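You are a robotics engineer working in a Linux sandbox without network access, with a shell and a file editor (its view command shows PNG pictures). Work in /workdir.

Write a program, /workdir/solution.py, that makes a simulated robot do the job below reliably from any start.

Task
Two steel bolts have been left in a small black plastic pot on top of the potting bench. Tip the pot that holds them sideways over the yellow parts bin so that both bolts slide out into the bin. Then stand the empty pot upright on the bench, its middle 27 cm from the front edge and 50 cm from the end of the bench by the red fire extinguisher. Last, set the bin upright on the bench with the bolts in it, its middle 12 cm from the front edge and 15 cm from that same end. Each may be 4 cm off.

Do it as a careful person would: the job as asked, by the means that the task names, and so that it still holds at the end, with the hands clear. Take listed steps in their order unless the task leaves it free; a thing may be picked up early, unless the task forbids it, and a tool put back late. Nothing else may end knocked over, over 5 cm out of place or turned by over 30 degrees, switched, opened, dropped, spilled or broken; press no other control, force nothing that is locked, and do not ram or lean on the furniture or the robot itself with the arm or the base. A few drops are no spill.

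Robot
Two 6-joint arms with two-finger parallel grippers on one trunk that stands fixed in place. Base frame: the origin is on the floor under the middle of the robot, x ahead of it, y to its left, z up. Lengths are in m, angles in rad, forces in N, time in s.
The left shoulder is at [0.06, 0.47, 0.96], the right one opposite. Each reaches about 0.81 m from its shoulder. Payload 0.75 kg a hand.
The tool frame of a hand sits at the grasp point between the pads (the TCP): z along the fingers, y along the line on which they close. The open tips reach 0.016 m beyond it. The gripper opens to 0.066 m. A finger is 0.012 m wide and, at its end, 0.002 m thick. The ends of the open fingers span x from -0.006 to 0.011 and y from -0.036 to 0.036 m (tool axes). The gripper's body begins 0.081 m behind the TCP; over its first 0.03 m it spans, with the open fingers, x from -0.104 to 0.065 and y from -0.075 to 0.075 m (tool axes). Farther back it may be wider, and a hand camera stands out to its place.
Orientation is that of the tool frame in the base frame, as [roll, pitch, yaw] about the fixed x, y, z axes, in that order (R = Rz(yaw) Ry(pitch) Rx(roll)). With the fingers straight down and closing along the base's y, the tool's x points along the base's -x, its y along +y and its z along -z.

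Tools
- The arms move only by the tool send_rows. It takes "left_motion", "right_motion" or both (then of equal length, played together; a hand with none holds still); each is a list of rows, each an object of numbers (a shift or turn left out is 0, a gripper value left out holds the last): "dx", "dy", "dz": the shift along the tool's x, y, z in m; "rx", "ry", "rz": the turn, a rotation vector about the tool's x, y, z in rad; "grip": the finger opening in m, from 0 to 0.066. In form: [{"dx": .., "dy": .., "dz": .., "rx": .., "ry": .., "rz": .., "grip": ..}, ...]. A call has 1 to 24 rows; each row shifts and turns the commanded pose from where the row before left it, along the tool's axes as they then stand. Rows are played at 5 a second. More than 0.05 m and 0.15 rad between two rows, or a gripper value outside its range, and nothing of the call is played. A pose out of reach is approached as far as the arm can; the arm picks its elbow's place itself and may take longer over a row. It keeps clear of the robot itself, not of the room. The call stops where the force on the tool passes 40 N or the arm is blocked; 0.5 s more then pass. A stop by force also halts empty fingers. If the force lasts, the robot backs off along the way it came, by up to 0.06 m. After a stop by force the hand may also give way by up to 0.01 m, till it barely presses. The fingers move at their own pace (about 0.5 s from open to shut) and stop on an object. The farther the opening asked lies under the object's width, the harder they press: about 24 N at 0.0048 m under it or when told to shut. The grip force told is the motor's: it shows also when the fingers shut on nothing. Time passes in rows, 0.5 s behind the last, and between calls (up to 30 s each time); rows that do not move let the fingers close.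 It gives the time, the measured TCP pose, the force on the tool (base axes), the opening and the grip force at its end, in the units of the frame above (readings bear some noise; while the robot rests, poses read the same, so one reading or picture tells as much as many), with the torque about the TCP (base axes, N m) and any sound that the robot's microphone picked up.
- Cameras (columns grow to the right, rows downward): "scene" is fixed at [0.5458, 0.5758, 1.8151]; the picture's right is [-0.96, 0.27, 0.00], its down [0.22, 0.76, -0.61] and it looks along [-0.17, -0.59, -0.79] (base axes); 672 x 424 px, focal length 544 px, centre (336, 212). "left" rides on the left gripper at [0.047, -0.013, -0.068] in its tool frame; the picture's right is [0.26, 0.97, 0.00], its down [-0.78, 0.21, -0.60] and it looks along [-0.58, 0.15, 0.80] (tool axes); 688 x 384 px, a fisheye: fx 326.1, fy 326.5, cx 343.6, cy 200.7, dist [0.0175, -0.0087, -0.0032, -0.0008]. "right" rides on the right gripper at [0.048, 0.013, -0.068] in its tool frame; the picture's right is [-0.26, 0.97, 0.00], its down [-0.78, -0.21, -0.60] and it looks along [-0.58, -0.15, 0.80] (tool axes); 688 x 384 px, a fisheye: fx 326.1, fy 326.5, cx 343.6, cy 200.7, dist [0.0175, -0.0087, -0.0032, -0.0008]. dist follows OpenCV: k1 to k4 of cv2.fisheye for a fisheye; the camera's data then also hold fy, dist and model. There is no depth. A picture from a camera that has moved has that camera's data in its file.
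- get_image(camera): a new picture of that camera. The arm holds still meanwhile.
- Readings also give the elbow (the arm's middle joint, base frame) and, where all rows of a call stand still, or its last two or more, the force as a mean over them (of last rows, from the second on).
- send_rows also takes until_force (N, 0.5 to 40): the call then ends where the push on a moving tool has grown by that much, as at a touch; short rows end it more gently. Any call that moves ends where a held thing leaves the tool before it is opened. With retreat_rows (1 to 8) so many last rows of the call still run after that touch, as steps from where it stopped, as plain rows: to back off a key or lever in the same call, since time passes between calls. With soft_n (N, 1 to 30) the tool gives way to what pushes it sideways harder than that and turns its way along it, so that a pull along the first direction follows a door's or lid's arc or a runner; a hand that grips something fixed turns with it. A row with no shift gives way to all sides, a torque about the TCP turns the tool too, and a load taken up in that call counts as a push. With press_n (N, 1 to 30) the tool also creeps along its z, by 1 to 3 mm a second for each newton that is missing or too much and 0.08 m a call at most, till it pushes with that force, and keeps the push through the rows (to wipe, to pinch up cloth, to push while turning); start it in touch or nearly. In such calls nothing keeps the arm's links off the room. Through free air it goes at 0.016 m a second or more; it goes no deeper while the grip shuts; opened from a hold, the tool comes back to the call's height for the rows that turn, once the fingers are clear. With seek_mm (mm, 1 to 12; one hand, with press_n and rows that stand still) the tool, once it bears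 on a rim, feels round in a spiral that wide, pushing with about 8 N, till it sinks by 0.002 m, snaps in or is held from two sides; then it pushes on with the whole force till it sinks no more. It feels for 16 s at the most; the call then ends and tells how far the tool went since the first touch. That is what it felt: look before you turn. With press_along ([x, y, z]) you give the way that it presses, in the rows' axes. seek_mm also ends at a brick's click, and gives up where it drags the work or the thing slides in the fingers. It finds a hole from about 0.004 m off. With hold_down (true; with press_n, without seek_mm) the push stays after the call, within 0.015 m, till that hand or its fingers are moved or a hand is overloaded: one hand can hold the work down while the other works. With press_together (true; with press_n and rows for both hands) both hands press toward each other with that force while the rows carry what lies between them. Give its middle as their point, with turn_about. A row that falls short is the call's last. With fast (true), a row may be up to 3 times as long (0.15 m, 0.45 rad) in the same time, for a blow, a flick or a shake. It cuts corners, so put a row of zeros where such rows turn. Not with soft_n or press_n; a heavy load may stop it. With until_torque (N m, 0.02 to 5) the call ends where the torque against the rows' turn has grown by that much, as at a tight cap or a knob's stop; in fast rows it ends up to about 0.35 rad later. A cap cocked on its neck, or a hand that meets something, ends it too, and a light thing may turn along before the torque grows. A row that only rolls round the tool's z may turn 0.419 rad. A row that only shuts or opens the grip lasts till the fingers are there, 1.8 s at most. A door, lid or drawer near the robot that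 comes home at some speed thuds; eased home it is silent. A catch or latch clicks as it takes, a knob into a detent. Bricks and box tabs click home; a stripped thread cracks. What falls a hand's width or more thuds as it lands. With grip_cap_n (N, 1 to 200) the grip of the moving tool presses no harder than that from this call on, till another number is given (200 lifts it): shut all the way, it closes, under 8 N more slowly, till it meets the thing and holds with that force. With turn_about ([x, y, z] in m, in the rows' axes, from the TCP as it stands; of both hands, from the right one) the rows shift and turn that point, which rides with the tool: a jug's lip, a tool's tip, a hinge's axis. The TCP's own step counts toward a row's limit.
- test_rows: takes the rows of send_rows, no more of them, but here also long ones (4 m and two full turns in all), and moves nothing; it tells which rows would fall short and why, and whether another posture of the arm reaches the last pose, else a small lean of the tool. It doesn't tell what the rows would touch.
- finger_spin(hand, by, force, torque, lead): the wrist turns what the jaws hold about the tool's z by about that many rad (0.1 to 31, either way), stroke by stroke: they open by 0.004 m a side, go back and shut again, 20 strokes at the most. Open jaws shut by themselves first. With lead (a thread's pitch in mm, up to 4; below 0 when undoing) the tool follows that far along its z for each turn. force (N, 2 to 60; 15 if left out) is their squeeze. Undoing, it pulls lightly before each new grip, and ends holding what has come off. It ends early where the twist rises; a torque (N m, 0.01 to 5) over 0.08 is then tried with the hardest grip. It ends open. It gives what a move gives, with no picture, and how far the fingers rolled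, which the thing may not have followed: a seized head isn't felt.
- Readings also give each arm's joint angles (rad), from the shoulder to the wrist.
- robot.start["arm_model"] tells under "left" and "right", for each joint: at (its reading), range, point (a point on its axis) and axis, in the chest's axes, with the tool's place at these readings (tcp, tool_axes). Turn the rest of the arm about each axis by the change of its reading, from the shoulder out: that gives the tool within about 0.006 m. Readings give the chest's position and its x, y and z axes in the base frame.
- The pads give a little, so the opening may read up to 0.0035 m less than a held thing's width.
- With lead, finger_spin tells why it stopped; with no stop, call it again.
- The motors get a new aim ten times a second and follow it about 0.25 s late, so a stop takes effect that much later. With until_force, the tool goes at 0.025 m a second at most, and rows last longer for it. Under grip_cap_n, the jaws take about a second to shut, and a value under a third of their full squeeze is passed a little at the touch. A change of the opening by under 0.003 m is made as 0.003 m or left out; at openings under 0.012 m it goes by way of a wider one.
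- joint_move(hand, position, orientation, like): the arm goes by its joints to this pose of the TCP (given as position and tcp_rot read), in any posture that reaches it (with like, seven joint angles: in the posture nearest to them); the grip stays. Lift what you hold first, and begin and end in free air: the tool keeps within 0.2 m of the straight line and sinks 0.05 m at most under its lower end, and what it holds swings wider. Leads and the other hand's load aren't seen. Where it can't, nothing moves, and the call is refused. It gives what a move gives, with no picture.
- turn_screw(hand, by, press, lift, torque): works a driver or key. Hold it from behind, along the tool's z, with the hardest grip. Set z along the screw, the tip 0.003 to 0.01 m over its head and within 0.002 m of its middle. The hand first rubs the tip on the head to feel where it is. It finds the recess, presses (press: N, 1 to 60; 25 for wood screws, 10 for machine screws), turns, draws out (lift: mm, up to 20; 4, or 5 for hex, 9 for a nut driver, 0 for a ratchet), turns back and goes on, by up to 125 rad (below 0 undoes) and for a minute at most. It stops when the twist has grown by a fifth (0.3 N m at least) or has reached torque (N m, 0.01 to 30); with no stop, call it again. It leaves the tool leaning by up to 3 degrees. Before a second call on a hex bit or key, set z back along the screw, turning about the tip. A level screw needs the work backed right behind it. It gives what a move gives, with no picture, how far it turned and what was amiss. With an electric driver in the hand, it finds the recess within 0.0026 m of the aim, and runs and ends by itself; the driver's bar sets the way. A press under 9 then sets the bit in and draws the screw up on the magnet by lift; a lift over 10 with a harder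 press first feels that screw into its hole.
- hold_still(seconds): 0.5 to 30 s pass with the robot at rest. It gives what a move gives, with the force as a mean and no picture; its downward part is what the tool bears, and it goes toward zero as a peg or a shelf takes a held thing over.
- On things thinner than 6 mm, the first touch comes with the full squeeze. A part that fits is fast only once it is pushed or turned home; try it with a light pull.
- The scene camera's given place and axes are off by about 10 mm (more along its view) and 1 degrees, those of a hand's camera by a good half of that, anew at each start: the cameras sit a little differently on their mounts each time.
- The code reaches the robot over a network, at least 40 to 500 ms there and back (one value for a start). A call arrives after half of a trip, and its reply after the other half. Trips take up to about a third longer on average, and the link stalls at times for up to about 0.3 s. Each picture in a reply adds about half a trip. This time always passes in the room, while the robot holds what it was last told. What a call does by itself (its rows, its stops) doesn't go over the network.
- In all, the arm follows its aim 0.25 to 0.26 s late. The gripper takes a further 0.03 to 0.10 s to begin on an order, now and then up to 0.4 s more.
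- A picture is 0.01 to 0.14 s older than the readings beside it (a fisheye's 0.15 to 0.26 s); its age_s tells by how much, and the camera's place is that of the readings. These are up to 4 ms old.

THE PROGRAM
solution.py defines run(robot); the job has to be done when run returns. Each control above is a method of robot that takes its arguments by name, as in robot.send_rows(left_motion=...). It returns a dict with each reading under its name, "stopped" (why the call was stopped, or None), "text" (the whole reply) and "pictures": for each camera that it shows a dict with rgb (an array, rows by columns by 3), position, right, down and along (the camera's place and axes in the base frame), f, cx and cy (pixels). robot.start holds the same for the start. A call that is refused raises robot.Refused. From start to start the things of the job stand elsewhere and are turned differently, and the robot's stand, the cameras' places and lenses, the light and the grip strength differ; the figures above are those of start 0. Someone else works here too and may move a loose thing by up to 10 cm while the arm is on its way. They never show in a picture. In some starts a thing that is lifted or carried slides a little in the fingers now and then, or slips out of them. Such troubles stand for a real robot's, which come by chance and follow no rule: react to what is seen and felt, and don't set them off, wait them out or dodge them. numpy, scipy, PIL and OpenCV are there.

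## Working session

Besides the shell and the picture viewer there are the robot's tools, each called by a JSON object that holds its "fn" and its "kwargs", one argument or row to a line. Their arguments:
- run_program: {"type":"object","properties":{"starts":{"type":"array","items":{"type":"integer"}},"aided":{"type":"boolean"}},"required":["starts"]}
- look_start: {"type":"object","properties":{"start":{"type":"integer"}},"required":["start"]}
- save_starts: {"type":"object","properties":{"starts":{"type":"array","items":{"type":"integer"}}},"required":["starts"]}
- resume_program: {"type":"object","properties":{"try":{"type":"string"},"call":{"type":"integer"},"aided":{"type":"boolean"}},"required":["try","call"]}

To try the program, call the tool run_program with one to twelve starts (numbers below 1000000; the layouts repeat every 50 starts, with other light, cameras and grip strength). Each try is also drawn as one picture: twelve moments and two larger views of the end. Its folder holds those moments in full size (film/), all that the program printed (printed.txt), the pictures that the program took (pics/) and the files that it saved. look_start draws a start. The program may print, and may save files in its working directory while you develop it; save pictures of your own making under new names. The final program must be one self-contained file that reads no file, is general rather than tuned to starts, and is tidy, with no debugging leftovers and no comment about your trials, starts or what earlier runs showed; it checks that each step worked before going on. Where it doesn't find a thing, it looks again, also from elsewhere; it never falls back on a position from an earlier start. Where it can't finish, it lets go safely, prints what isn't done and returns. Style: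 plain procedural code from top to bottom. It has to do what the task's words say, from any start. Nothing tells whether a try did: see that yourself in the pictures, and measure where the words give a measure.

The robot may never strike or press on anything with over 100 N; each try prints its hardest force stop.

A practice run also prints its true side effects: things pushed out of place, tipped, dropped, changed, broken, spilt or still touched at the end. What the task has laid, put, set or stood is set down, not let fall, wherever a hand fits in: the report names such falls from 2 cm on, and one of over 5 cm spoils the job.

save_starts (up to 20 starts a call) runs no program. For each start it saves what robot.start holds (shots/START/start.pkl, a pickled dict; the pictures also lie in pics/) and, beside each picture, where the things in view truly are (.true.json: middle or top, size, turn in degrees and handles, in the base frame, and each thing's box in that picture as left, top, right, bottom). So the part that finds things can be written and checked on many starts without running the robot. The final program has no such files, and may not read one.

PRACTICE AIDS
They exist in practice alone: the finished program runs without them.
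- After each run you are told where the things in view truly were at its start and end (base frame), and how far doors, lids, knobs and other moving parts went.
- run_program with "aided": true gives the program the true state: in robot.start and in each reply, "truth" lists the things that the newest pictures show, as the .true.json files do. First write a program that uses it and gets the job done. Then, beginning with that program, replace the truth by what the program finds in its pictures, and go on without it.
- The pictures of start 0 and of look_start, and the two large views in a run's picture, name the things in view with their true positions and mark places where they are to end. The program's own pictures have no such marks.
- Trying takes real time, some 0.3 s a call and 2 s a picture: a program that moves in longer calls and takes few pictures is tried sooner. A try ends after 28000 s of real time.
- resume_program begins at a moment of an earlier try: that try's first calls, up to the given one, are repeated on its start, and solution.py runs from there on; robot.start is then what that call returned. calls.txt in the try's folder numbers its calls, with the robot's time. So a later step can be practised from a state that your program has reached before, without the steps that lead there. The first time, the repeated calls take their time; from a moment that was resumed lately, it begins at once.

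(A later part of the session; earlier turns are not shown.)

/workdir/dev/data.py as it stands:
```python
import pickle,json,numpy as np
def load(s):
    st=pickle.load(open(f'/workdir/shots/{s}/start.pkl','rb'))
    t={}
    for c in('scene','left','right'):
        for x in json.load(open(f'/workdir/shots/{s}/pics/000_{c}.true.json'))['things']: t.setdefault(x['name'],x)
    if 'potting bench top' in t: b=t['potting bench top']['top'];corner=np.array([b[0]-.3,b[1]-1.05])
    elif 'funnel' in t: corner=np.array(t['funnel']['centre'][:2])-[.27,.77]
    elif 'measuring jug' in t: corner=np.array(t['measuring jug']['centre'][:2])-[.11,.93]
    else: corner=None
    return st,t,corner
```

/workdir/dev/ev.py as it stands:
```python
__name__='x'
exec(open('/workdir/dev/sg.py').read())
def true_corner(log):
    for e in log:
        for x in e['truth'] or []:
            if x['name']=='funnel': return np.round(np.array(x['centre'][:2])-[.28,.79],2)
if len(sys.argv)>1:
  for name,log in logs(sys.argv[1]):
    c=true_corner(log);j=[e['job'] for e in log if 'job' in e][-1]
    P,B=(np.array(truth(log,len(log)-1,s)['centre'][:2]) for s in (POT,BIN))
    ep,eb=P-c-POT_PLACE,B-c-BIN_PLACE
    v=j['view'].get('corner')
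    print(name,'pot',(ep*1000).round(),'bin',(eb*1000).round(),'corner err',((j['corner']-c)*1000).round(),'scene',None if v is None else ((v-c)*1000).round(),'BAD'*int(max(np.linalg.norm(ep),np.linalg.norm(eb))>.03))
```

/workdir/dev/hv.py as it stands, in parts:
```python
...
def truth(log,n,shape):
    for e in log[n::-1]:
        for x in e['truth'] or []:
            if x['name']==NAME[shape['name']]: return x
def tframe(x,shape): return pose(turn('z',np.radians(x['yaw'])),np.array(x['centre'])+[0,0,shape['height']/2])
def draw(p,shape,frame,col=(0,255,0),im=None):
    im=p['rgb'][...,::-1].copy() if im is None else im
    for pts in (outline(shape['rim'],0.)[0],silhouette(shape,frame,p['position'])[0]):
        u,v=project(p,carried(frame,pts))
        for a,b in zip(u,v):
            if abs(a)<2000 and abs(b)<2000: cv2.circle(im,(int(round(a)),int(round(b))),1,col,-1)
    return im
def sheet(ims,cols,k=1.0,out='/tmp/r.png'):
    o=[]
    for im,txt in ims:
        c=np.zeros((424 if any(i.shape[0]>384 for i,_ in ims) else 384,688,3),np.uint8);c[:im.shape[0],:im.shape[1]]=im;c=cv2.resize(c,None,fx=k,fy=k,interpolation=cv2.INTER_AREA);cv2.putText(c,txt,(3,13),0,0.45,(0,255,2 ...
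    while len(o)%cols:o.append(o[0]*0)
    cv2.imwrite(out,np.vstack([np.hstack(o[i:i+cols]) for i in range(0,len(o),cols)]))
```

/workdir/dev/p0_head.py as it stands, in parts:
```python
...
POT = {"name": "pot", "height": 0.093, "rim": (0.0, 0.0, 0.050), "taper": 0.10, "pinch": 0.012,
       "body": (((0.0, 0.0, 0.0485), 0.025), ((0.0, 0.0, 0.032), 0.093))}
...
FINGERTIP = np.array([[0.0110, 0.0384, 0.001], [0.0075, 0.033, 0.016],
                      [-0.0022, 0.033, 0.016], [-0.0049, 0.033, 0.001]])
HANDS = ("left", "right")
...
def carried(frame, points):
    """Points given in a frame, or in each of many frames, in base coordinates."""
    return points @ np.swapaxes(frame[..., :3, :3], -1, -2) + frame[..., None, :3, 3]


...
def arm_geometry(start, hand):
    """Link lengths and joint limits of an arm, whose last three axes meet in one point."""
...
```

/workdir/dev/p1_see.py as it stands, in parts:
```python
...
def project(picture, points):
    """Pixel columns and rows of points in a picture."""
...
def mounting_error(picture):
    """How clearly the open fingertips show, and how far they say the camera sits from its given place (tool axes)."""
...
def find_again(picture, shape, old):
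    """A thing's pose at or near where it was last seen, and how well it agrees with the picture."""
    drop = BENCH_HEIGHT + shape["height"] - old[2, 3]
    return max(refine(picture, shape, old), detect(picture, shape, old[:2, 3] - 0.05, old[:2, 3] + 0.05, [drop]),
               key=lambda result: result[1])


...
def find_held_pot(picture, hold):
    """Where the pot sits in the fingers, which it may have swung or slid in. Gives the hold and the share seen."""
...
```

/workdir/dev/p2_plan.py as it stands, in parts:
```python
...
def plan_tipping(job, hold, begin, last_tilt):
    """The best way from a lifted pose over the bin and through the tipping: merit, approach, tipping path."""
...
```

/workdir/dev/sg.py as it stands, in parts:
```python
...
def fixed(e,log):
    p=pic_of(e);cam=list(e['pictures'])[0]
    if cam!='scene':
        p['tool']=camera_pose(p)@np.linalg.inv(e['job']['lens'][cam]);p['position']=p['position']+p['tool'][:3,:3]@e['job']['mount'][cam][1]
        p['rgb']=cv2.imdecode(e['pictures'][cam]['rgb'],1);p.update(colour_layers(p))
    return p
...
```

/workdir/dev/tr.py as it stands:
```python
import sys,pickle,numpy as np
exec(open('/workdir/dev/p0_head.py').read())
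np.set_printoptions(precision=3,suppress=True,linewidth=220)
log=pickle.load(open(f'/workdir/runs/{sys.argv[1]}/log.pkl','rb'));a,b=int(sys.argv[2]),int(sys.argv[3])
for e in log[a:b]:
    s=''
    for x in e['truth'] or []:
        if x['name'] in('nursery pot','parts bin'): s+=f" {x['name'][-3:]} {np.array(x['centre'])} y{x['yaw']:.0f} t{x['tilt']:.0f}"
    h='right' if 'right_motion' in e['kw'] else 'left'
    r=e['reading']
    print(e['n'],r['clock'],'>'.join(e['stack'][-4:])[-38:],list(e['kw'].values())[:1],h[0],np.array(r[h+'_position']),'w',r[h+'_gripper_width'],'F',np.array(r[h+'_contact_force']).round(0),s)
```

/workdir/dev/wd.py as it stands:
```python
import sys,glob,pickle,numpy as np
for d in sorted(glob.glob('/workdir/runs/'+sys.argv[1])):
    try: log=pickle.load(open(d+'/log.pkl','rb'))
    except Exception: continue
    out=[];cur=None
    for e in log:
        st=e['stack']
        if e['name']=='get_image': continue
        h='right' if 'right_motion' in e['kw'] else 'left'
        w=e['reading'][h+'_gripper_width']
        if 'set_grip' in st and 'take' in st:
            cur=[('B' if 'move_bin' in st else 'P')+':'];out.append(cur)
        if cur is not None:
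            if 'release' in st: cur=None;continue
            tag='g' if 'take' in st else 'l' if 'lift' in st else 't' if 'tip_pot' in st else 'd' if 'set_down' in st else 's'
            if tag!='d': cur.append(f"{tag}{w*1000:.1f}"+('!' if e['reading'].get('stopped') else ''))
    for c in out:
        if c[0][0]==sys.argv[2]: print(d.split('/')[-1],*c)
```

{"fn": "run_program", "kwargs": {
  "starts": [1049,1000,1001,1002,1003,1004,1005,1007,1008,1009,1010,1011],
  "aided": true
}}

```text
start 1049: the program ran to its end; ended at 161 s after 86 calls; force stops 0; side effects: none; picture: runs/021_start1049/film.png
truly, at the start (base frame, m): nursery pot middle [0.412, 0.109, 0.926], turned 0.0 degrees; parts bin middle [0.391, -0.112, 0.917], turned -147.0 degrees; medium hex bolt middle [0.411, 0.112, 0.893], turned 26.0 degrees; medium hex bolt middle [0.416, 0.117, 0.902], turned -24.0 degrees; potting bench top top [0.58, 0.67, 0.88], turned 0.0 degrees; measuring jug middle [0.39, 0.55, 0.952], turned -90.0 degrees; funnel middle [0.55, 0.39, 0.942], turned 0.0 degrees; clay pot middle [0.38, 0.75, 0.927], turned 0.0 degrees; plant food cap middle [0.67, 0.53, 1.038], turned -90.0 degrees; plant food bottle middle [0.67, 0.53, 0.955], turned -90.0 degrees
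truly, at the end (base frame, m): nursery pot middle [0.545, 0.094, 0.927], turned 20.0 degrees; parts bin middle [0.391, -0.245, 0.917], turned -150.0 degrees; medium hex bolt middle [0.37, -0.172, 0.892], turned 25.0 degrees; medium hex bolt middle [0.393, -0.239, 0.89], turned -153.0 degrees; funnel middle [0.55, 0.39, 0.942], turned 0.0 degrees
Done: both bolts are in the bin, and the pot and the bin stand at their places
corner [ 0.264 -0.405] tips 1 bolts {'bin': 2, 'pot': 0}

start 1000: the program ran to its end; ended at 193 s after 120 calls; force stops 0; side effects: none; picture: runs/021_start1000/film.png
truly, at the start (base frame, m): nursery pot middle [0.493, 0.203, 0.926], turned 0.0 degrees; parts bin middle [0.482, -0.075, 0.917], turned 131.0 degrees; medium hex bolt middle [0.492, 0.206, 0.893], turned 26.0 degrees; medium hex bolt middle [0.497, 0.211, 0.902], turned -24.0 degrees; potting bench top top [0.63, 0.72, 0.88], turned 0.0 degrees; measuring jug middle [0.44, 0.6, 0.952], turned -90.0 degrees; funnel middle [0.6, 0.44, 0.942], turned 0.0 degrees; clay pot middle [0.43, 0.8, 0.927], turned 0.0 degrees
truly, at the end (base frame, m): nursery pot middle [0.595, 0.149, 0.927], turned 25.0 degrees; parts bin middle [0.441, -0.193, 0.917], turned 132.0 degrees; medium hex bolt middle [0.445, -0.22, 0.889], turned 30.0 degrees; medium hex bolt middle [0.438, -0.176, 0.892], turned -93.0 degrees
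Done: both bolts are in the bin, and the pot and the bin stand at their places
corner [ 0.312 -0.348] tips 1 bolts {'bin': 2, 'pot': 0}

start 1001: the program ran to its end; ended at 166 s after 92 calls; force stops 0; side effects: none; picture: runs/021_start1001/film.png
truly, at the start (base frame, m): nursery pot middle [0.462, 0.253, 0.926], turned 0.0 degrees; parts bin middle [0.49, 0.042, 0.917], turned -127.0 degrees; medium hex bolt middle [0.461, 0.256, 0.893], turned 26.0 degrees; medium hex bolt middle [0.466, 0.261, 0.902], turned -24.0 degrees; potting bench top top [0.63, 0.72, 0.88], turned 0.0 degrees; measuring jug middle [0.44, 0.6, 0.952], turned -90.0 degrees; funnel middle [0.6, 0.44, 0.942], turned 0.0 degrees; clay pot middle [0.43, 0.8, 0.927], turned 0.0 degrees; plant food cap middle [0.72, 0.58, 1.038], turned -90.0 degrees
truly, at the end (base frame, m): nursery pot middle [0.598, 0.143, 0.927], turned -12.0 degrees; parts bin middle [0.438, -0.212, 0.917], turned -123.0 degrees; medium hex bolt middle [0.436, -0.242, 0.89], turned 129.0 degrees; medium hex bolt middle [0.379, -0.164, 0.89], turned -140.0 degrees; funnel middle [0.6, 0.44, 0.942], turned 0.0 degrees
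Done: both bolts are in the bin, and the pot and the bin stand at their places
corner [ 0.327 -0.348] tips 1 bolts {'bin': 2, 'pot': 0}

start 1002: the program ran to its end; ended at 141 s after 87 calls; force stops 0; side effects: none; picture: runs/021_start1002/film.png
truly, at the start (base frame, m): nursery pot middle [0.412, 0.132, 0.926], turned 0.0 degrees; parts bin middle [0.421, -0.037, 0.917], turned 4.0 degrees; medium hex bolt middle [0.411, 0.135, 0.893], turned 26.0 degrees; medium hex bolt middle [0.416, 0.14, 0.902], turned -24.0 degrees; measuring jug middle [0.39, 0.55, 0.952], turned -90.0 degrees; funnel middle [0.55, 0.39, 0.942], turned 0.0 degrees; clay pot middle [0.38, 0.75, 0.927], turned 0.0 degrees; plant food cap middle [0.67, 0.53, 1.038], turned -90.0 degrees; plant food bottle middle [0.67, 0.53, 0.955], turned -90.0 degrees
truly, at the end (base frame, m): nursery pot middle [0.534, 0.107, 0.927], turned -3.0 degrees; parts bin middle [0.38, -0.237, 0.917], turned 7.0 degrees; medium hex bolt middle [0.37, -0.179, 0.896], turned -1.0 degrees; medium hex bolt middle [0.396, -0.18, 0.892], turned -98.0 degrees
Done: both bolts are in the bin, and the pot and the bin stand at their places
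corner [ 0.261 -0.393] tips 1 bolts {'bin': 2, 'pot': 0}

start 1003: the program ran to its end; ended at 193 s after 116 calls; force stops 0; side effects: none; picture: runs/021_start1003/film.png
truly, at the start (base frame, m): nursery pot middle [0.462, 0.303, 0.926], turned 0.0 degrees; parts bin middle [0.484, 0.119, 0.917], turned 43.0 degrees; medium hex bolt middle [0.461, 0.306, 0.893], turned 26.0 degrees; medium hex bolt middle [0.466, 0.311, 0.902], turned -24.0 degrees; potting bench top top [0.63, 0.77, 0.88], turned 0.0 degrees
truly, at the end (base frame, m): nursery pot middle [0.599, 0.209, 0.927], turned -9.0 degrees; parts bin middle [0.452, -0.154, 0.917], turned 17.0 degrees; medium hex bolt middle [0.418, -0.112, 0.889], turned -160.0 degrees; medium hex bolt middle [0.455, -0.135, 0.89], turned 73.0 degrees; funnel middle [0.6, 0.49, 0.942], turned 0.0 degrees
Done: both bolts are in the bin, and the pot and the bin stand at their places
corner [ 0.326 -0.297] tips 1 bolts {'bin': 2, 'pot': 0}

start 1004: the program ran to its end; ended at 151 s after 86 calls; force stops 0; side effects: none; picture: runs/021_start1004/film.png
truly, at the start (base frame, m): nursery pot middle [0.384, 0.153, 0.926], turned 0.0 degrees; parts bin middle [0.383, -0.07, 0.917], turned -13.0 degrees; medium hex bolt middle [0.383, 0.156, 0.893], turned 26.0 degrees; medium hex bolt middle [0.388, 0.161, 0.902], turned -24.0 degrees; potting bench top top [0.58, 0.67, 0.88], turned 0.0 degrees; measuring jug middle [0.39, 0.55, 0.952], turned -90.0 degrees; funnel middle [0.55, 0.39, 0.942], turned 0.0 degrees; clay pot middle [0.38, 0.75, 0.927], turned 0.0 degrees; plant food cap middle [0.67, 0.53, 1.038], turned -90.0 degrees; plant food bottle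 middle [0.67, 0.53, 0.955], turned -90.0 degrees
truly, at the end (base frame, m): nursery pot middle [0.532, 0.1, 0.927], turned 43.0 degrees; parts bin middle [0.387, -0.25, 0.917], turned -10.0 degrees; medium hex bolt middle [0.361, -0.186, 0.89], turned -130.0 degrees; medium hex bolt middle [0.416, -0.218, 0.889], turned -38.0 degrees; funnel middle [0.55, 0.39, 0.942], turned 0.0 degrees
Done: both bolts are in the bin, and the pot and the bin stand at their places
corner [ 0.266 -0.402] tips 1 bolts {'bin': 2, 'pot': 0}

start 1005: the program ran to its end; ended at 235 s after 158 calls; force stops 0; side effects: none; picture: runs/021_start1005/film.png
truly, at the start (base frame, m): nursery pot middle [0.488, 0.253, 0.926], turned 0.0 degrees; parts bin middle [0.468, 0.035, 0.917], turned 14.0 degrees; medium hex bolt middle [0.487, 0.256, 0.893], turned 26.0 degrees; medium hex bolt middle [0.492, 0.261, 0.902], turned -24.0 degrees; measuring jug middle [0.44, 0.65, 0.952], turned -90.0 degrees; funnel middle [0.6, 0.49, 0.942], turned 0.0 degrees
truly, at the end (base frame, m): nursery pot middle [0.591, 0.204, 0.927], turned -19.0 degrees; parts bin middle [0.444, -0.154, 0.917], turned 10.0 degrees; medium hex bolt middle [0.452, -0.168, 0.89], turned -15.0 degrees; medium hex bolt middle [0.435, -0.185, 0.888], turned -31.0 degrees; measuring jug middle [0.44, 0.65, 0.952], turned -90.0 degrees; funnel middle [0.6, 0.49, 0.942], turned 0.0 degrees
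Done: both bolts are in the bin, and the pot and the bin stand at their places
corner [ 0.321 -0.302] tips 1 bolts {'bin': 2, 'pot': 0}

start 1007: the program ran to its end; ended at 222 s after 124 calls; force stops 0; side effects: none; picture: runs/021_start1007/film.png
truly, at the start (base frame, m): nursery pot middle [0.512, 0.153, 0.926], turned 0.0 degrees; parts bin middle [0.485, -0.103, 0.917], turned -17.0 degrees; medium hex bolt middle [0.511, 0.156, 0.893], turned 26.0 degrees; medium hex bolt middle [0.516, 0.161, 0.902], turned -24.0 degrees; potting bench top top [0.68, 0.72, 0.88], turned 0.0 degrees; measuring jug middle [0.49, 0.6, 0.952], turned -90.0 degrees; funnel middle [0.65, 0.44, 0.942], turned 0.0 degrees; clay pot middle [0.48, 0.8, 0.927], turned 0.0 degrees
truly, at the end (base frame, m): nursery pot middle [0.64, 0.15, 0.927], turned 11.0 degrees; parts bin middle [0.492, -0.193, 0.917], turned -75.0 degrees; medium hex bolt middle [0.54, -0.145, 0.89], turned 46.0 degrees; medium hex bolt middle [0.532, -0.135, 0.897], turned -170.0 degrees; funnel middle [0.65, 0.44, 0.942], turned 0.0 degrees
Done: both bolts are in the bin, and the pot and the bin stand at their places
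corner [ 0.366 -0.345] tips 1 bolts {'bin': 2, 'pot': 0}

start 1008: the program ran to its end; ended at 157 s after 92 calls; force stops 0; side effects: none; picture: runs/021_start1008/film.png
truly, at the start (base frame, m): nursery pot middle [0.493, 0.153, 0.926], turned 0.0 degrees; parts bin middle [0.499, -0.031, 0.917], turned -139.0 degrees; medium hex bolt middle [0.492, 0.156, 0.893], turned 26.0 degrees; medium hex bolt middle [0.497, 0.161, 0.902], turned -24.0 degrees; potting bench top top [0.63, 0.67, 0.88], turned 0.0 degrees; measuring jug middle [0.44, 0.55, 0.952], turned -90.0 degrees; funnel middle [0.6, 0.39, 0.942], turned 0.0 degrees; clay pot middle [0.43, 0.75, 0.927], turned 0.0 degrees; plant food cap middle [0.72, 0.53, 1.038], turned -90.0 degrees
truly, at the end (base frame, m): nursery pot middle [0.593, 0.113, 0.927], turned -7.0 degrees; parts bin middle [0.44, -0.254, 0.917], turned -138.0 degrees; medium hex bolt middle [0.416, -0.249, 0.89], turned -47.0 degrees; medium hex bolt middle [0.487, -0.3, 0.89], turned 59.0 degrees; funnel middle [0.6, 0.39, 0.942], turned 0.0 degrees
Done: both bolts are in the bin, and the pot and the bin stand at their places
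corner [ 0.31  -0.388] tips 1 bolts {'bin': 2, 'pot': 0}

start 1009: the program ran to its end; ended at 154 s after 89 calls; force stops 0; side effects: none; picture: runs/021_start1009/film.png
truly, at the start (base frame, m): nursery pot middle [0.404, 0.253, 0.926], turned 0.0 degrees; parts bin middle [0.409, 0.046, 0.917], turned -8.0 degrees; medium hex bolt middle [0.403, 0.256, 0.893], turned 26.0 degrees; medium hex bolt middle [0.408, 0.261, 0.902], turned -24.0 degrees
truly, at the end (base frame, m): nursery pot middle [0.594, 0.211, 0.927], turned 10.0 degrees; parts bin middle [0.446, -0.14, 0.917], turned -6.0 degrees; medium hex bolt middle [0.479, -0.101, 0.89], turned -58.0 degrees; medium hex bolt middle [0.456, -0.064, 0.892], turned -7.0 degrees; potting bench top top [0.63, 0.77, 0.88], turned 0.0 degrees; measuring jug middle [0.44, 0.65, 0.952], turned -90.0 degrees; funnel middle [0.6, 0.49, 0.942], turned 0.0 degrees
Done: both bolts are in the bin, and the pot and the bin stand at their places
corner [ 0.32  -0.292] tips 1 bolts {'bin': 2, 'pot': 0}

start 1010: the program ran to its end; ended at 729 s after 447 calls; force stops 0; side effects: none; picture: runs/021_start1010/film.png
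truly, at the start (base frame, m): nursery pot middle [0.462, 0.203, 0.926], turned 0.0 degrees; parts bin middle [0.497, -0.034, 0.917], turned -180.0 degrees; medium hex bolt middle [0.461, 0.206, 0.893], turned 26.0 degrees; medium hex bolt middle [0.466, 0.211, 0.902], turned -24.0 degrees; potting bench top top [0.68, 0.72, 0.88], turned 0.0 degrees; measuring jug middle [0.49, 0.6, 0.952], turned -90.0 degrees; funnel middle [0.65, 0.44, 0.942], turned 0.0 degrees; clay pot middle [0.48, 0.8, 0.927], turned 0.0 degrees
truly, at the end (base frame, m): nursery pot middle [0.518, 0.149, 0.926], turned 0.0 degrees; parts bin middle [0.497, -0.034, 0.917], turned -180.0 degrees; medium hex bolt middle [0.522, 0.142, 0.893], turned 21.0 degrees; medium hex bolt middle [0.517, 0.156, 0.893], turned 14.0 degrees; potting bench top top [0.68, 0.72, 0.88], turned 0.0 degrees; measuring jug middle [0.49, 0.6, 0.952], turned -90.0 degrees; funnel middle [0.65, 0.44, 0.942], turned 0.0 degrees; clay pot middle [0.48, 0.8, 0.927], turned 0.0 degrees
Setback: the pot can't be tipped over the bin with this hold
Setback: the pot can't be tipped over the bin with this hold
Setback: the pot can't be tipped over the bin with this hold
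Setback: the pot can't be tipped over the bin with this hold
Setback: the pot can't be tipped over the bin with this hold
Setback: the pot can't be tipped over the bin with this hold
Setback: the pot can't be tipped over the bin with this hold
Setback: the pot can't be tipped over the bin with this hold
Setback: the pot can't be tipped over the bin with this hold
Setback: the pot can't be tipped over the bin with this hold
Setback: the pot can't be tipped over the bin with this hold
Setback: the pot can't be tipped over the bin with this hold
Not done, or not confirmed: tip both bolts from the pot into the bin
Not done, or not confirmed: stand the pot at its place
Not done, or not confirmed: set the bin at its place
corner [ 0.36 -0.35] tips 0 bolts {'bin': 0, 'pot': 2}

start 1011: the program ran to its end; ended at 215 s after 105 calls; force stops 0; side effects: none; picture: runs/021_start1011/film.png
truly, at the start (base frame, m): nursery pot middle [0.412, 0.12, 0.926], turned 0.0 degrees; parts bin middle [0.383, -0.122, 0.917], turned 126.0 degrees; medium hex bolt middle [0.411, 0.123, 0.893], turned 26.0 degrees; medium hex bolt middle [0.416, 0.128, 0.902], turned -24.0 degrees; potting bench top top [0.58, 0.67, 0.88], turned 0.0 degrees; measuring jug middle [0.39, 0.55, 0.952], turned -90.0 degrees; funnel middle [0.55, 0.39, 0.942], turned 0.0 degrees; clay pot middle [0.38, 0.75, 0.927], turned 0.0 degrees; plant food cap middle [0.67, 0.53, 1.038], turned -90.0 degrees; plant food bottle middle [0.67, 0.53, 0.955], turned -90.0 degrees
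truly, at the end (base frame, m): nursery pot middle [0.544, 0.104, 0.927], turned 7.0 degrees; parts bin middle [0.389, -0.245, 0.917], turned 127.0 degrees; medium hex bolt middle [0.375, -0.204, 0.89], turned 41.0 degrees; medium hex bolt middle [0.401, -0.273, 0.89], turned -94.0 degrees; measuring jug middle [0.39, 0.55, 0.952], turned -90.0 degrees; funnel middle [0.55, 0.39, 0.942], turned 0.0 degrees; plant food cap middle [0.67, 0.53, 1.038], turned -90.0 degrees; plant food bottle middle [0.67, 0.53, 0.955], turned -90.0 degrees
Done: both bolts are in the bin, and the pot and the bin stand at their places
corner [ 0.268 -0.403] tips 1 bolts {'bin': 2, 'pot': 0}
```

```bash
cd /workdir/dev; python ev.py '021*'; python wd.py '021*' P | cut -c1-120; cat > x.py <<'E'
__name__='x'
exec(open('/workdir/dev/sg.py').read())
log=pickle.load(open('/workdir/runs/021_start1010/log.pkl','rb'))
from data import load
st=load(10)[0]
for e in log:
    if e['name']=='get_image' and 'check_hold' in e['stack'] and 'tip_pot' in e['stack']:
        job=dict(e['job'],arms={h:arm_geometry(st,h) for h in HANDS})
        p=fixed(e,log);nom=job['load']['hold'];h,s=find_held_pot(p,nom)
        print(e['n'],'nom',nom[:3,3],nom[:3,2],'meas',h[:3,3],h[:3,2],round(s,2),'bin',job['bin'][:2,3],[round(plan_tipping(job,x,e['aim']['left'],np.radians(125))[0],3) for x in (nom,h)], np.degrees(Rotation.from_matrix(nom[:3,:3].T@h[:3,:3]).as_rotvec()).round(0))
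E
python x.py; python tr.py 021_start1005 0 200 | grep -E "set_grip|snap" | cut -c1-60,110-200 | awk 'NR>8' | grep -E "set_grip|look_down"
```

```text
021_start1000 pot [ 5. -1.] bin [1. 7.] corner err [-8.  2.] scene [ 10. -13.] 
021_start1001 pot [ 8. -7.] bin [ -2. -12.] corner err [7. 2.] scene [ 40. -24.] 
021_start1002 pot [-6.  7.] bin [-10.  13.] corner err [-9.  7.] scene [153.   8.] 
021_start1003 pot [9. 9.] bin [12. -4.] corner err [6. 3.] scene [21.  0.] 
021_start1004 pot [-8.  0.] bin [-3.  0.] corner err [-4. -2.] scene [-6. -3.] 
021_start1005 pot [1. 4.] bin [ 4. -4.] corner err [ 1. -2.] scene [-11. -32.] 
021_start1007 pot [0. 0.] bin [2. 7.] corner err [-4.  5.] scene [-7. 12.] 
021_start1008 pot [ 3. 13.] bin [ 0. -4.] corner err [-10.  12.] scene [-1.  7.] 
021_start1009 pot [ 4. 11.] bin [ 6. 10.] corner err [0. 8.] scene [8. 7.] 
021_start1010 pot [-122.   -1.] bin [  7. 166.] corner err [-10.   0.] scene [-4. 10.] BAD
021_start1011 pot [4. 4.] bin [-1.  5.] corner err [-2. -3.] scene [-37.  49.] 
021_start1049 pot [ 5. -6.] bin [1. 5.] corner err [-6. -5.] scene [20.  8.] 
021_start1000 P: g12.9 l8.2 l8.2 t8.2 t8.2 t8.2 t8.2 t8.2 t8.2 s8.2 s8.2 s8.2 s8.2
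021_start1001 P: g12.8 l8.3 t8.3 t8.3 t8.3 t8.3 t8.3 t8.3 s8.3 s8.3 s8.3 s8.3
021_start1002 P: g9.5 l7.9 l7.9 t7.7 t7.7 t7.7 t7.7 t7.7 t7.7 s7.7 s7.7 s7.7
021_start1003 P: g12.5 l7.8 t7.4 t7.4 t7.4 t7.4 t7.4 t7.4 s7.4 s7.4 s7.4
021_start1004 P: g10.8 l8.4 l8.4 t8.2 t7.9 t7.7 t7.7 t7.7 t7.2 s6.7 s6.7 s6.7 s6.7 s6.7
021_start1005 P: g7.3 l6.3 t6.3 t6.3 t5.9 t5.9 t5.9 t5.9 s5.0 s5.0 s5.0 s5.0
021_start1005 P: g5.0 l5.0 l5.0 s5.0 s5.0 s3.3 s3.3
021_start1005 P: g9.6 l5.3 l5.3 s5.0 s5.0 s4.6 s4.6
021_start1007 P: g8.4 l7.9 l7.8 t5.6 t5.5 t5.5 t5.5 t5.5 t5.4 s3.9 s3.9 s3.9 s3.9
021_start1008 P: g11.6 l8.5 l8.5 t8.3 t8.3 t8.3 t8.3 t8.3 t8.3 s8.3 s8.3 s8.3 s8.3 s8.3
021_start1009 P: g11.9 l5.3 t4.0 t3.3 t3.3 t3.3 t3.3 t3.3 t3.0 s2.6 s2.3 s2.3 s2.3 s2.3
021_start1010 P: g12.8 l8.0 l8.0 s8.0 s8.0 s8.0 s8.0
021_start1010 P: g13.2 l8.4 l8.4 s8.4 s8.4 s8.0 s8.0
021_start1010 P: g12.4 l8.0 l8.0 s8.0 s8.0 s8.0 s8.0
021_start1010 P: g13.2 l8.0 l8.0 s8.0 s8.0 s8.0 s8.0
021_start1010 P: g12.8 l8.0 l8.0 s8.0 s8.0 s8.0 s8.0
021_start1010 P: g12.8 l8.0 l8.0 s8.0 s8.0 s8.0 s8.0
021_start1010 P: g12.4 l7.6 l7.6 s7.6 s7.6 s7.6 s7.6
021_start1010 P: g12.4 l8.0 l8.0 s8.0 s7.6 s7.6 s7.6
021_start1010 P: g13.2 l8.0 l8.0 s8.0 s8.0 s8.0 s8.0
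021_start1010 P: g12.4 l8.4 l8.4 s8.4 s8.4 s8.4 s8.4
021_start1010 P: g13.6 l8.0 l8.0 s8.0 s7.6 s7.6 s7.6
021_start1010 P: g13.6 l7.6 l7.6 s7.6 s7.6 s7.6 s7.6
021_start1011 P: g9.0 l8.1 l8.1 t7.9 t7.9 t7.9 t7.9 t7.9 t7.9 t7.7 s7.7 s7.7 s7.7 s7.7
021_start1049 P: g8.8 l8.2 t8.0 t8.0 t8.0 t8.0 t8.0 t8.0 s8.0 s8.0 s8.0 s8.0
25 nom [ 0.047  0.    -0.012] [-0.071 -0.707 -0.704] meas [ 0.043 -0.002 -0.016] [-0.16  -0.49  -0.857] 0.58 bin [ 0.491 -0.034] [np.float64(0.159), -1.0] [ -4. -16.  -2.]
60 nom [ 0.047  0.    -0.012] [-0.071 -0.707 -0.704] meas [ 0.042 -0.002 -0.017] [-0.16  -0.497 -0.853] 0.58 bin [ 0.49  -0.032] [np.float64(0.166), -1.0] [ -4. -15.  -2.]
96 nom [ 0.047  0.    -0.012] [-0.071 -0.707 -0.704] meas [ 0.042 -0.001 -0.018] [-0.088 -0.495 -0.864] 0.56 bin [ 0.494 -0.036] [np.float64(0.144), -1.0] [ -0. -15.  -0.]
131 nom [ 0.047  0.    -0.012] [-0.071 -0.707 -0.704] meas [ 0.041  0.001 -0.02 ] [-0.088 -0.489 -0.868] 0.56 bin [ 0.49  -0.032] [np.float64(0.166), -1.0] [  0. -16.  -2.]
168 nom [ 0.047  0.    -0.012] [-0.071 -0.707 -0.704] meas [ 0.042 -0.001 -0.02 ] [-0.102 -0.497 -0.862] 0.54 bin [ 0.491 -0.033] [np.float64(0.159), -1.0] [ -1. -15.  -2.]
205 nom [ 0.047  0.    -0.012] [-0.071 -0.707 -0.704] meas [ 0.042 -0.002 -0.017] [-0.097 -0.507 -0.857] 0.56 bin [ 0.491 -0.035] [np.float64(0.155), -1.0] [ -1. -15.   1.]
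241 nom [ 0.047  0.    -0.012] [-0.071 -0.707 -0.704] meas [ 0.043  0.001 -0.019] [-0.147 -0.495 -0.856] 0.56 bin [ 0.491 -0.035] [np.float64(0.155), -1.0] [ -3. -15.  -5.]
277 nom [ 0.047  0.    -0.012] [-0.071 -0.707 -0.704] meas [ 0.043 -0.001 -0.017] [-0.154 -0.475 -0.866] 0.58 bin [ 0.492 -0.034] [np.float64(0.157), -1.0] [ -4. -17.  -2.]
312 nom [ 0.047  0.    -0.012] [-0.071 -0.707 -0.704] meas [ 0.042  0.    -0.021] [-0.11  -0.489 -0.865] 0.54 bin [ 0.491 -0.034] [np.float64(0.157), -1.0] [ -1. -16.  -3.]
349 nom [ 0.047  0.    -0.012] [-0.071 -0.707 -0.704] meas [ 0.041 -0.003 -0.017] [-0.118 -0.55  -0.827] 0.52 bin [ 0.494 -0.037] [np.float64(0.141), -1.0] [ -2. -12.  -3.]
387 nom [ 0.047  0.    -0.012] [-0.071 -0.707 -0.704] meas [ 0.041  0.    -0.022] [-0.093 -0.467 -0.879] 0.54 bin [ 0.491 -0.034] [np.float64(0.156), -1.0] [  0. -17.  -2.]
423 nom [ 0.047  0.    -0.012] [-0.071 -0.707 -0.704] meas [ 0.042  0.001 -0.02 ] [-0.082 -0.464 -0.882] 0.58 bin [ 0.49  -0.033] [np.float64(0.164), -1.0] [  1. -17.  -2.]
21 34.5 move_pot>take>set_grip>follow [1] l [0.475 0.283 0.9931] y-16 t10 bin [0.468 0.035 0.917] y14 t0
46 69.9 set_down>release>set_grip>follow [1] l [0.598 0.242  0.927] y-20 t0 bin [0.459 0.031 0.917] y13 t0
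52 82.8 measure_thing>look_down>snap>snap ['left'] l [0.582 602 0.206 0.927] y-20 t0 bin [0.459 0.031 0.917] y13 t0
54 85.1 measure_thing>look_down>snap>snap ['left'] l [ 0.454[0.602 0.206 0.927] y-20 t0 bin [0.459 0.031 0.917] y13 t0
67 104.0 move_pot>take>set_grip>follow [1] l [0.613 0.232 0.] y-11 t35 bin [0.459 0.031 0.917] y13 t0
86 125.2 set_down>release>set_grip>follow [1] l [0.625 0.2278 0.935] y2 t53 bin [0.459 0.031 0.917] y13 t0
92 137.5 measure_thing>look_down>snap>snap ['left'] l [0.629644 0.175 0.927] y-19 t0 bin [0.459 0.031 0.917] y13 t0
104 155.1 move_pot>take>set_grip>follow [1] l [0.638 0.204 00.931] y-29 t9 bin [0.459 0.031 0.917] y13 t0
120 173.1 set_down>release>set_grip>follow [1] l [0.589 0.2304 0.927] y-19 t0 bin [0.459 0.031 0.917] y13 t0
126 186.5 measure_thing>look_down>snap>snap ['left'] l [0.57.591 0.204 0.927] y-19 t0 bin [0.459 0.031 0.917] y13 t0
137 204.2 move_bin>take>set_grip>follow [1] r [ 0.411 -0.00204 0.927] y-19 t0 bin [0.458 0.03  0.918] y13 t0
150 220.1 set_down>release>set_grip>follow [1] r [ 0.396 -0.0.204 0.927] y-19 t0 bin [ 0.444 -0.154  0.917] y10 t0
156 229.2 measure_thing>look_down>snap>snap ['right'] l [0.391 0.204 0.927] y-19 t0 bin [ 0.444 -0.154  0.917] y10 t0
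```

```bash
cd /workdir/dev; python tr.py 021_start1005 37 96 | cut -c1-175 | sed 's/ bin \[.*//'; python tr.py 021_start1010 14 27 | sed 's/ bin \[.*//'
```

```text
37 59.7 move_pot>stand_pot>home_in>follow [1] l [0.598 0.241 0.984] w 0.005 F [ 9. -6.  4.]  pot [0.597 0.207 0.962] y-23 t6
38 60.9 move_pot>stand_pot>set_down>follow [3] l [0.597 0.241 0.978] w 0.005 F [ 9. -5.  4.]  pot [0.597 0.207 0.956] y-23 t6
39 62.0 move_pot>stand_pot>set_down>follow [3] l [0.597 0.241 0.973] w 0.005 F [ 7. -4.  4.]  pot [0.597 0.208 0.951] y-23 t6
40 63.2 move_pot>stand_pot>set_down>follow [3] l [0.597 0.242 0.968] w 0.005 F [ 5. -3.  4.]  pot [0.597 0.209 0.945] y-23 t6
41 64.3 move_pot>stand_pot>set_down>follow [3] l [0.597 0.242 0.963] w 0.005 F [ 3. -2.  6.]  pot [0.598 0.209 0.941] y-22 t6
42 65.5 move_pot>stand_pot>set_down>follow [3] l [0.597 0.242 0.956] w 0.005 F [ 2. -2.  7.]  pot [0.598 0.21  0.934] y-22 t6
43 66.7 move_pot>stand_pot>set_down>follow [3] l [0.598 0.241 0.952] w 0.005 F [ 2. -0.  9.]  pot [0.6   0.209 0.93 ] y-22 t6
44 67.8 move_pot>stand_pot>set_down>follow [3] l [0.6   0.24  0.952] w 0.0046 F [ 9. -5. 16.]  pot [0.602 0.209 0.93 ] y-22 t7
45 69.0 move_pot>stand_pot>set_down>follow [3] l [0.6   0.242 0.951] w 0.0046 F [-2.  2.  5.]  pot [0.603 0.21  0.931] y-21 t9
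46 69.9 set_down>release>set_grip>follow [1] l [0.598 0.242 0.947] w 0.0396 F [-6.  2.  2.]  pot [0.604 0.205 0.927] y-20 t0
47 71.5 stand_pot>set_down>release>follow [5] l [0.596 0.244 0.99 ] w 0.0396 F [ 2.  0. -8.]  pot [0.602 0.206 0.927] y-20 t0
48 72.2 park>travel>rise>follow [1] l [0.597 0.242 1.024] w 0.0396 F [ 1.  0. -7.]  pot [0.602 0.206 0.927] y-20 t0
49 77.6 overview>park>travel>follow [24] l [0.303 0.471 1.159] w 0.0657 F [11. -1.  7.]  pot [0.602 0.206 0.927] y-20 t0
50 77.6 take_stock>overview>snap>snap ['scene'] l [0.303 0.471 1.159] w 0.0657 F [11. -1.  7.]  pot [0.602 0.206 0.927] y-20 t0
51 82.8 look_down>call_up>travel>follow [19] l [0.582 0.21  1.086] w 0.0657 F [-23.  11. -10.]  pot [0.602 0.206 0.927] y-20 t0
52 82.8 measure_thing>look_down>snap>snap ['left'] l [0.582 0.21  1.086] w 0.0657 F [-23.  11. -10.]  pot [0.602 0.206 0.927] y-20 t0
53 85.1 look_down>call_up>travel>follow [7] l [ 0.454 -0.005  1.063] w 0.0657 F [ 21. -20.   7.]  pot [0.602 0.206 0.927] y-20 t0
54 85.1 measure_thing>look_down>snap>snap ['left'] l [ 0.454 -0.005  1.063] w 0.0657 F [ 21. -20.   7.]  pot [0.602 0.206 0.927] y-20 t0
55 91.0 overview>park>travel>follow [16] l [0.304 0.469 1.159] w 0.0657 F [10. -1.  8.]  pot [0.602 0.206 0.927] y-20 t0
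56 91.0 take_stock>overview>snap>snap ['scene'] l [0.304 0.469 1.159] w 0.0657 F [10. -1.  8.]  pot [0.602 0.206 0.927] y-20 t0
57 96.7 take>call_up>travel>follow [21] l [0.634 0.252 1.078] w 0.0657 F [-19.   6.  -6.]  pot [0.602 0.206 0.927] y-20 t0
58 96.7 take>sight>snap>snap ['left'] l [0.634 0.252 1.078] w 0.0657 F [-19.   6.  -6.]  pot [0.602 0.206 0.927] y-20 t0
59 98.3 do_step>move_pot>take>follow [4] l [0.631 0.247 1.007] w 0.0657 F [ 3. -1.  6.]  pot [0.602 0.206 0.927] y-20 t0
60 99.0 move_pot>take>home_in>follow [1] l [0.631 0.244 1.002] w 0.0657 F [3. 0. 6.]  pot [0.602 0.206 0.927] y-20 t0
61 99.0 take>sight>snap>snap ['left'] l [0.631 0.244 1.002] w 0.0657 F [3. 0. 6.]  pot [0.602 0.206 0.927] y-20 t0
62 100.2 do_step>move_pot>take>follow [2] l [0.623 0.237 0.968] w 0.0657 F [3. 1. 7.]  pot [0.602 0.206 0.927] y-20 t0
63 100.2 take>sight>snap>snap ['left'] l [0.623 0.237 0.968] w 0.0657 F [3. 1. 7.]  pot [0.602 0.206 0.927] y-20 t0
64 101.4 do_step>move_pot>take>follow [2] l [0.621 0.232 0.946] w 0.0657 F [ 4.  1. 11.]  pot [0.603 0.205 0.926] y-19 t0
65 102.1 move_pot>take>home_in>follow [1] l [0.621 0.231 0.944] w 0.066 F [12. -2. 15.]  pot [0.602 0.206 0.926] y-19 t2
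66 102.9 move_pot>take>home_in>follow [1] l [0.614 0.232 0.926] w 0.0657 F [3. 0. 6.]  pot [0.594 0.215 0.934] y-17 t18
67 104.0 move_pot>take>set_grip>follow [1] l [0.613 0.232 0.924] w 0.005 F [0. 1. 5.]  pot [0.597 0.222 0.94 ] y-11 t35
68 106.0 do_step>move_pot>lift>follow [7] l [0.613 0.231 1.015] w 0.005 F [ 1.  0. -9.]  pot [0.593 0.218 1.033] y-13 t33
69 106.9 move_pot>lift>home_in>follow [2] l [0.613 0.231 1.031] w 0.005 F [-1. -1. -9.]  pot [0.593 0.217 1.048] y-14 t33
70 107.7 do_step>move_pot>stand_pot>follow [1] l [0.622 0.227 1.079] w 0.005 F [-18.   5.  -7.]  pot [0.598 0.213 1.096] y-17 t35
71 107.7 stand_pot>check_hold>snap>snap ['left'] l [0.622 0.227 1.079] w 0.005 F [-18.   5.  -7.]  pot [0.598 0.213 1.097] y-17 t35
72 109.2 do_step>move_pot>stand_pot>follow [1] l [0.622 0.227 1.079] w 0.005 F [-20.   5.  -8.]  pot [0.598 0.213 1.097] y-17 t35
73 110.5 do_step>move_pot>stand_pot>follow [4] l [0.624 0.227 1.01 ] w 0.0033 F [ 2. -1.  7.]  pot [0.604 0.216 1.029] y-10 t39
74 111.5 move_pot>stand_pot>home_in>follow [2] l [0.624 0.227 0.991] w 0.0033 F [ 3. -0.  6.]  pot [0.604 0.216 1.01 ] y-10 t39
75 112.7 move_pot>stand_pot>set_down>follow [3] l [0.624 0.227 0.982] w 0.0033 F [ 3. -0.  6.]  pot [0.605 0.216 1.001] y-9 t39
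76 113.8 move_pot>stand_pot>set_down>follow [3] l [0.624 0.227 0.975] w 0.0033 F [ 3. -1.  6.]  pot [0.605 0.216 0.994] y-9 t39
77 115.0 move_pot>stand_pot>set_down>follow [3] l [0.624 0.226 0.967] w 0.0033 F [ 3. -1.  6.]  pot [0.606 0.216 0.985] y-9 t39
78 116.1 move_pot>stand_pot>set_down>follow [3] l [0.624 0.226 0.959] w 0.0033 F [3. 0. 6.]  pot [0.606 0.217 0.977] y-9 t39
79 117.3 move_pot>stand_pot>set_down>follow [3] l [0.624 0.227 0.951] w 0.0033 F [ 3. -0.  6.]  pot [0.606 0.217 0.969] y-9 t39
80 118.4 move_pot>stand_pot>set_down>follow [3] l [0.624 0.226 0.943] w 0.0033 F [ 3. -0.  7.]  pot [0.606 0.217 0.961] y-9 t39
81 119.6 move_pot>stand_pot>set_down>follow [3] l [0.624 0.226 0.935] w 0.0033 F [ 3. -1.  6.]  pot [0.607 0.217 0.953] y-9 t39
82 120.7 move_pot>stand_pot>set_down>follow [3] l [0.624 0.226 0.927] w 0.0033 F [ 3. -0.  5.]  pot [0.607 0.217 0.945] y-9 t39
83 121.9 move_pot>stand_pot>set_down>follow [3] l [0.624 0.226 0.919] w 0.0033 F [-4.  1.  6.]  pot [0.607 0.217 0.937] y-9 t39
84 123.1 move_pot>stand_pot>set_down>follow [3] l [0.626 0.225 0.918] w 0.0033 F [ 0.  1. 10.]  pot [0.61  0.217 0.937] y-7 t40
85 124.2 move_pot>stand_pot>set_down>follow [3] l [0.626 0.226 0.918] w 0.0033 F [-6.  1.  3.]  pot [0.61  0.217 0.937] y-6 t39
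86 125.2 set_down>release>set_grip>follow [1] l [0.625 0.227 0.917] w 0.0403 F [-3.  1.  3.]  pot [0.601 0.228 0.935] y2 t53
87 126.7 stand_pot>set_down>release>follow [5] l [0.624 0.227 0.958] w 0.0403 F [-0. -1. -9.]  pot [0.609 0.219 0.937] y-4 t42
88 127.7 park>travel>rise>follow [2] l [0.627 0.225 1.024] w 0.0403 F [ 0. -0. -7.]  pot [0.644 0.176 0.927] y-19 t0
89 132.4 overview>park>travel>follow [20] l [0.304 0.472 1.159] w 0.066 F [12. -1.  9.]  pot [0.644 0.175 0.927] y-19 t0
90 132.4 take_stock>overview>snap>snap ['scene'] l [0.304 0.472 1.159] w 0.066 F [12. -1.  9.]  pot [0.644 0.175 0.927] y-19 t0
91 137.5 look_down>call_up>travel>follow [18] l [0.629 0.184 1.085] w 0.066 F [-24.   8.  -8.]  pot [0.644 0.175 0.927] y-19 t0
92 137.5 measure_thing>look_down>snap>snap ['left'] l [0.629 0.184 1.085] w 0.066 F [-24.   8.  -8.]  pot [0.644 0.175 0.927] y-19 t0
93 142.0 overview>park>travel>follow [18] l [0.304 0.471 1.159] w 0.066 F [10. -1.  7.]  pot [0.644 0.175 0.927] y-19 t0
94 142.0 take_stock>overview>snap>snap ['scene'] l [0.304 0.471 1.159] w 0.066 F [10. -1.  7.]  pot [0.644 0.175 0.927] y-19 t0
95 148.3 take>call_up>travel>follow [24] l [0.64  0.241 1.084] w 0.066 F [-19.   9.  -7.]  pot [0.644 0.175 0.927] y-19 t0
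14 36.7 take>call_up>travel>follow [24] l [0.464 0.258 1.085] w 0.066 F [ 1. -1.  7.]  pot [0.462 0.203 0.926] y0 t0
15 36.7 take>sight>snap>snap ['left'] l [0.464 0.258 1.085] w 0.066 F [ 1. -1.  7.]  pot [0.462 0.203 0.926] y0 t0
16 38.4 do_step>move_pot>take>follow [4] l [0.465 0.257 1.022] w 0.066 F [-0. -2.  6.]  pot [0.462 0.203 0.926] y0 t0
17 38.4 take>sight>snap>snap ['left'] l [0.465 0.257 1.022] w 0.066 F [-0. -2.  6.]  pot [0.462 0.203 0.926] y0 t0
18 39.7 do_step>move_pot>take>follow [2] l [0.465 0.256 0.984] w 0.066 F [ 1. -0.  6.]  pot [0.462 0.203 0.926] y0 t0
19 40.6 move_pot>take>home_in>follow [1] l [0.463 0.254 0.981] w 0.066 F [ 2. -1.  7.]  pot [0.462 0.203 0.926] y0 t0
20 40.6 take>sight>snap>snap ['left'] l [0.463 0.254 0.981] w 0.066 F [ 2. -1.  7.]  pot [0.462 0.203 0.926] y0 t0
21 41.8 do_step>move_pot>take>follow [2] l [0.464 0.249 0.956] w 0.066 F [ 2. -1.  7.]  pot [0.462 0.203 0.926] y0 t0
22 43.0 move_pot>take>set_grip>follow [1] l [0.464 0.248 0.956] w 0.0128 F [0. 3. 4.]  pot [0.454 0.208 0.93 ] y-12 t8
23 45.0 do_step>move_pot>lift>follow [7] l [0.464 0.246 1.052] w 0.008 F [  2.  -2. -11.]  pot [0.469 0.205 1.023] y0 t12
24 45.8 move_pot>lift>home_in>follow [1] l [0.463 0.246 1.061] w 0.008 F [ -0.  -1. -10.]  pot [0.468 0.205 1.032] y0 t12
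25 45.8 tip_pot>check_hold>snap>snap ['left'] l [0.463 0.246 1.061] w 0.008 F [ -0.  -1. -10.]  pot [0.468 0.205 1.032] y0 t12
26 47.5 work>let_go>stand_pot>follow [3] l [0.463 0.246 1.074] w 0.008 F [-13.   8.  -8.]  pot [0.462 0.2   1.051] y-1 t4
```

```bash
cd /workdir/dev; cat > sv.py <<'E'
__name__='x'
exec(open('/workdir/dev/sg.py').read())
log=pickle.load(open(f'/workdir/runs/{sys.argv[1]}/log.pkl','rb'));ims=[]
for n in eval(sys.argv[2]):
    e=log[n];p=fixed(e,log);raw=cv2.imdecode(e['pictures']['left']['rgb'],1)[...,::-1];raw=np.uint8(255*(raw/255.)**.7).copy()
    t=tframe(truth(log,n,POT),POT)
    if 'check_hold' in e['stack']:
        h,s=find_held_pot(p,e['job']['load']['hold']);f=p['tool']@np.linalg.inv(h)
    else: f,s=find_again(p,POT,e['job']['pot'])
    im=draw(p,POT,f,im=raw)
    for sg in (1,-1):
        u,v=project(p,carried(p['tool'],FINGERTIP*[1,sg,1]));cv2.polylines(im,[np.int32(np.c_[u,v])],False,(0,0,255),1)
    print(n,'err',((f[:3,3]-t[:3,3])*1000).round(),'lean',np.degrees(f[:2,2]).round(1),round(s,2),e['job']['mount']['left'],mounting_error(dict(p,position=np.array(e['pictures']['left']['position']),rgb=cv2.imdecode(e['pictures']['left']['rgb'],1))))
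    ims.append((im,f'{n} {s:.2f}'))
sheet(ims,3,1.)
E
python sv.py 021_start1005 '[15,17,19,58,61,63,71,96,99]' 2>&1 | tail -12; python tr.py 021_start1005 13 26 | sed 's/ bin \[.*//' | cut -c1-170
```

```text
Traceback (most recent call last):
  File "/workdir/dev/sv.py", line 5, in <module>
    e=log[n];p=fixed(e,log);raw=cv2.imdecode(e['pictures']['left']['rgb'],1)[...,::-1];raw=np.uint8(255*(raw/255.)**.7).copy()
               ~~~~~^^^^^^^
  File "<string>", line 3, in fixed
  File "<string>", line 8, in pic_of
IndexError: list index out of range
13 28.7 take>call_up>travel>follow [23] l [0.478 0.323 1.085] w 0.066 F [0. 0. 6.]  pot [0.488 0.253 0.926] y0 t0
14 28.7 take>sight>snap>snap ['left'] l [0.478 0.323 1.085] w 0.066 F [0. 0. 6.]  pot [0.488 0.253 0.926] y0 t0
15 30.3 do_step>move_pot>take>follow [4] l [0.479 0.299 1.025] w 0.066 F [ 1. -1.  6.]  pot [0.488 0.253 0.926] y0 t0
16 30.3 take>sight>snap>snap ['left'] l [0.479 0.299 1.025] w 0.066 F [ 1. -1.  6.]  pot [0.488 0.253 0.926] y0 t0
17 31.4 do_step>move_pot>take>follow [2] l [0.479 0.29  0.988] w 0.066 F [ 1. -0.  6.]  pot [0.488 0.253 0.926] y0 t0
18 32.2 move_pot>take>home_in>follow [1] l [0.478 0.29  0.982] w 0.066 F [ 1. -1.  6.]  pot [0.488 0.253 0.926] y0 t0
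19 32.2 take>sight>snap>snap ['left'] l [0.478 0.29  0.982] w 0.066 F [ 1. -1.  6.]  pot [0.488 0.253 0.926] y0 t0
20 33.3 do_step>move_pot>take>follow [2] l [0.475 0.284 0.96 ] w 0.066 F [ 1. -1.  6.]  pot [0.488 0.253 0.926] y0 t0
21 34.5 move_pot>take>set_grip>follow [1] l [0.475 0.283 0.96 ] w 0.0073 F [ 0. -2.  5.]  pot [0.481 0.257 0.931] y-16 t10
22 36.5 do_step>move_pot>lift>follow [7] l [0.475 0.283 1.059] w 0.0063 F [ 2. -0. -9.]  pot [0.477 0.252 1.025] y-19 t7
23 36.5 tip_pot>check_hold>snap>snap ['left'] l [0.475 0.283 1.059] w 0.0063 F [ 2. -0. -9.]  pot [0.477 0.252 1.026] y-19 t7
24 36.5 tip_pot>check_bin_stays>snap>snap ['scene'] l [0.475 0.283 1.059] w 0.0063 F [ 2. -0. -9.]  pot [0.477 0.252 1.026] y-19 t7
25 40.4 do_step>move_pot>tip_pot>follow [12] l [0.538 0.078 1.112] w 0.0063 F [-11.  16.  -4.]  pot [0.542 0.095 1.051] y-66 t59
```

```bash
cd /workdir/dev; python sv.py 021_start1005 '[14,16,19,23,52,58,61,63,71]' 2>&1 | tail -12
```

```text
14 err [ 1. -0. -5.] lean [-1.4 -8.3] 0.81 (np.float32(0.575891), array([ 0.   , -0.004, -0.005])) (np.float32(0.49111181), array([ 0.   , -0.004, -0.005]))
16 err [-1. -9. -4.] lean [-2.8 -2.8] 0.65 (np.float32(0.575891), array([ 0.   , -0.004, -0.005])) (np.float32(0.3374159), array([-0.006, -0.006,  0.007]))
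19 err [ -3. -16.  -0.] lean [-2.7 -5.1] 0.65 (np.float32(0.575891), array([ 0.   , -0.004, -0.005])) (np.float32(0.30243054), array([-0.003, -0.005,  0.001]))
23 err [ -7. -12.   1.] lean [-9.4 -6.2] 0.48 (np.float32(0.575891), array([ 0.   , -0.004, -0.005])) (np.float32(0.14191198), array([-0.015,  0.016, -0.015]))
Traceback (most recent call last):
  File "/workdir/dev/sv.py", line 10, in <module>
    im=draw(p,POT,f,im=raw)
  File "<string>", line 16, in draw
  File "<string>", line 410, in silhouette
TypeError: 'NoneType' object is not subscriptable
```

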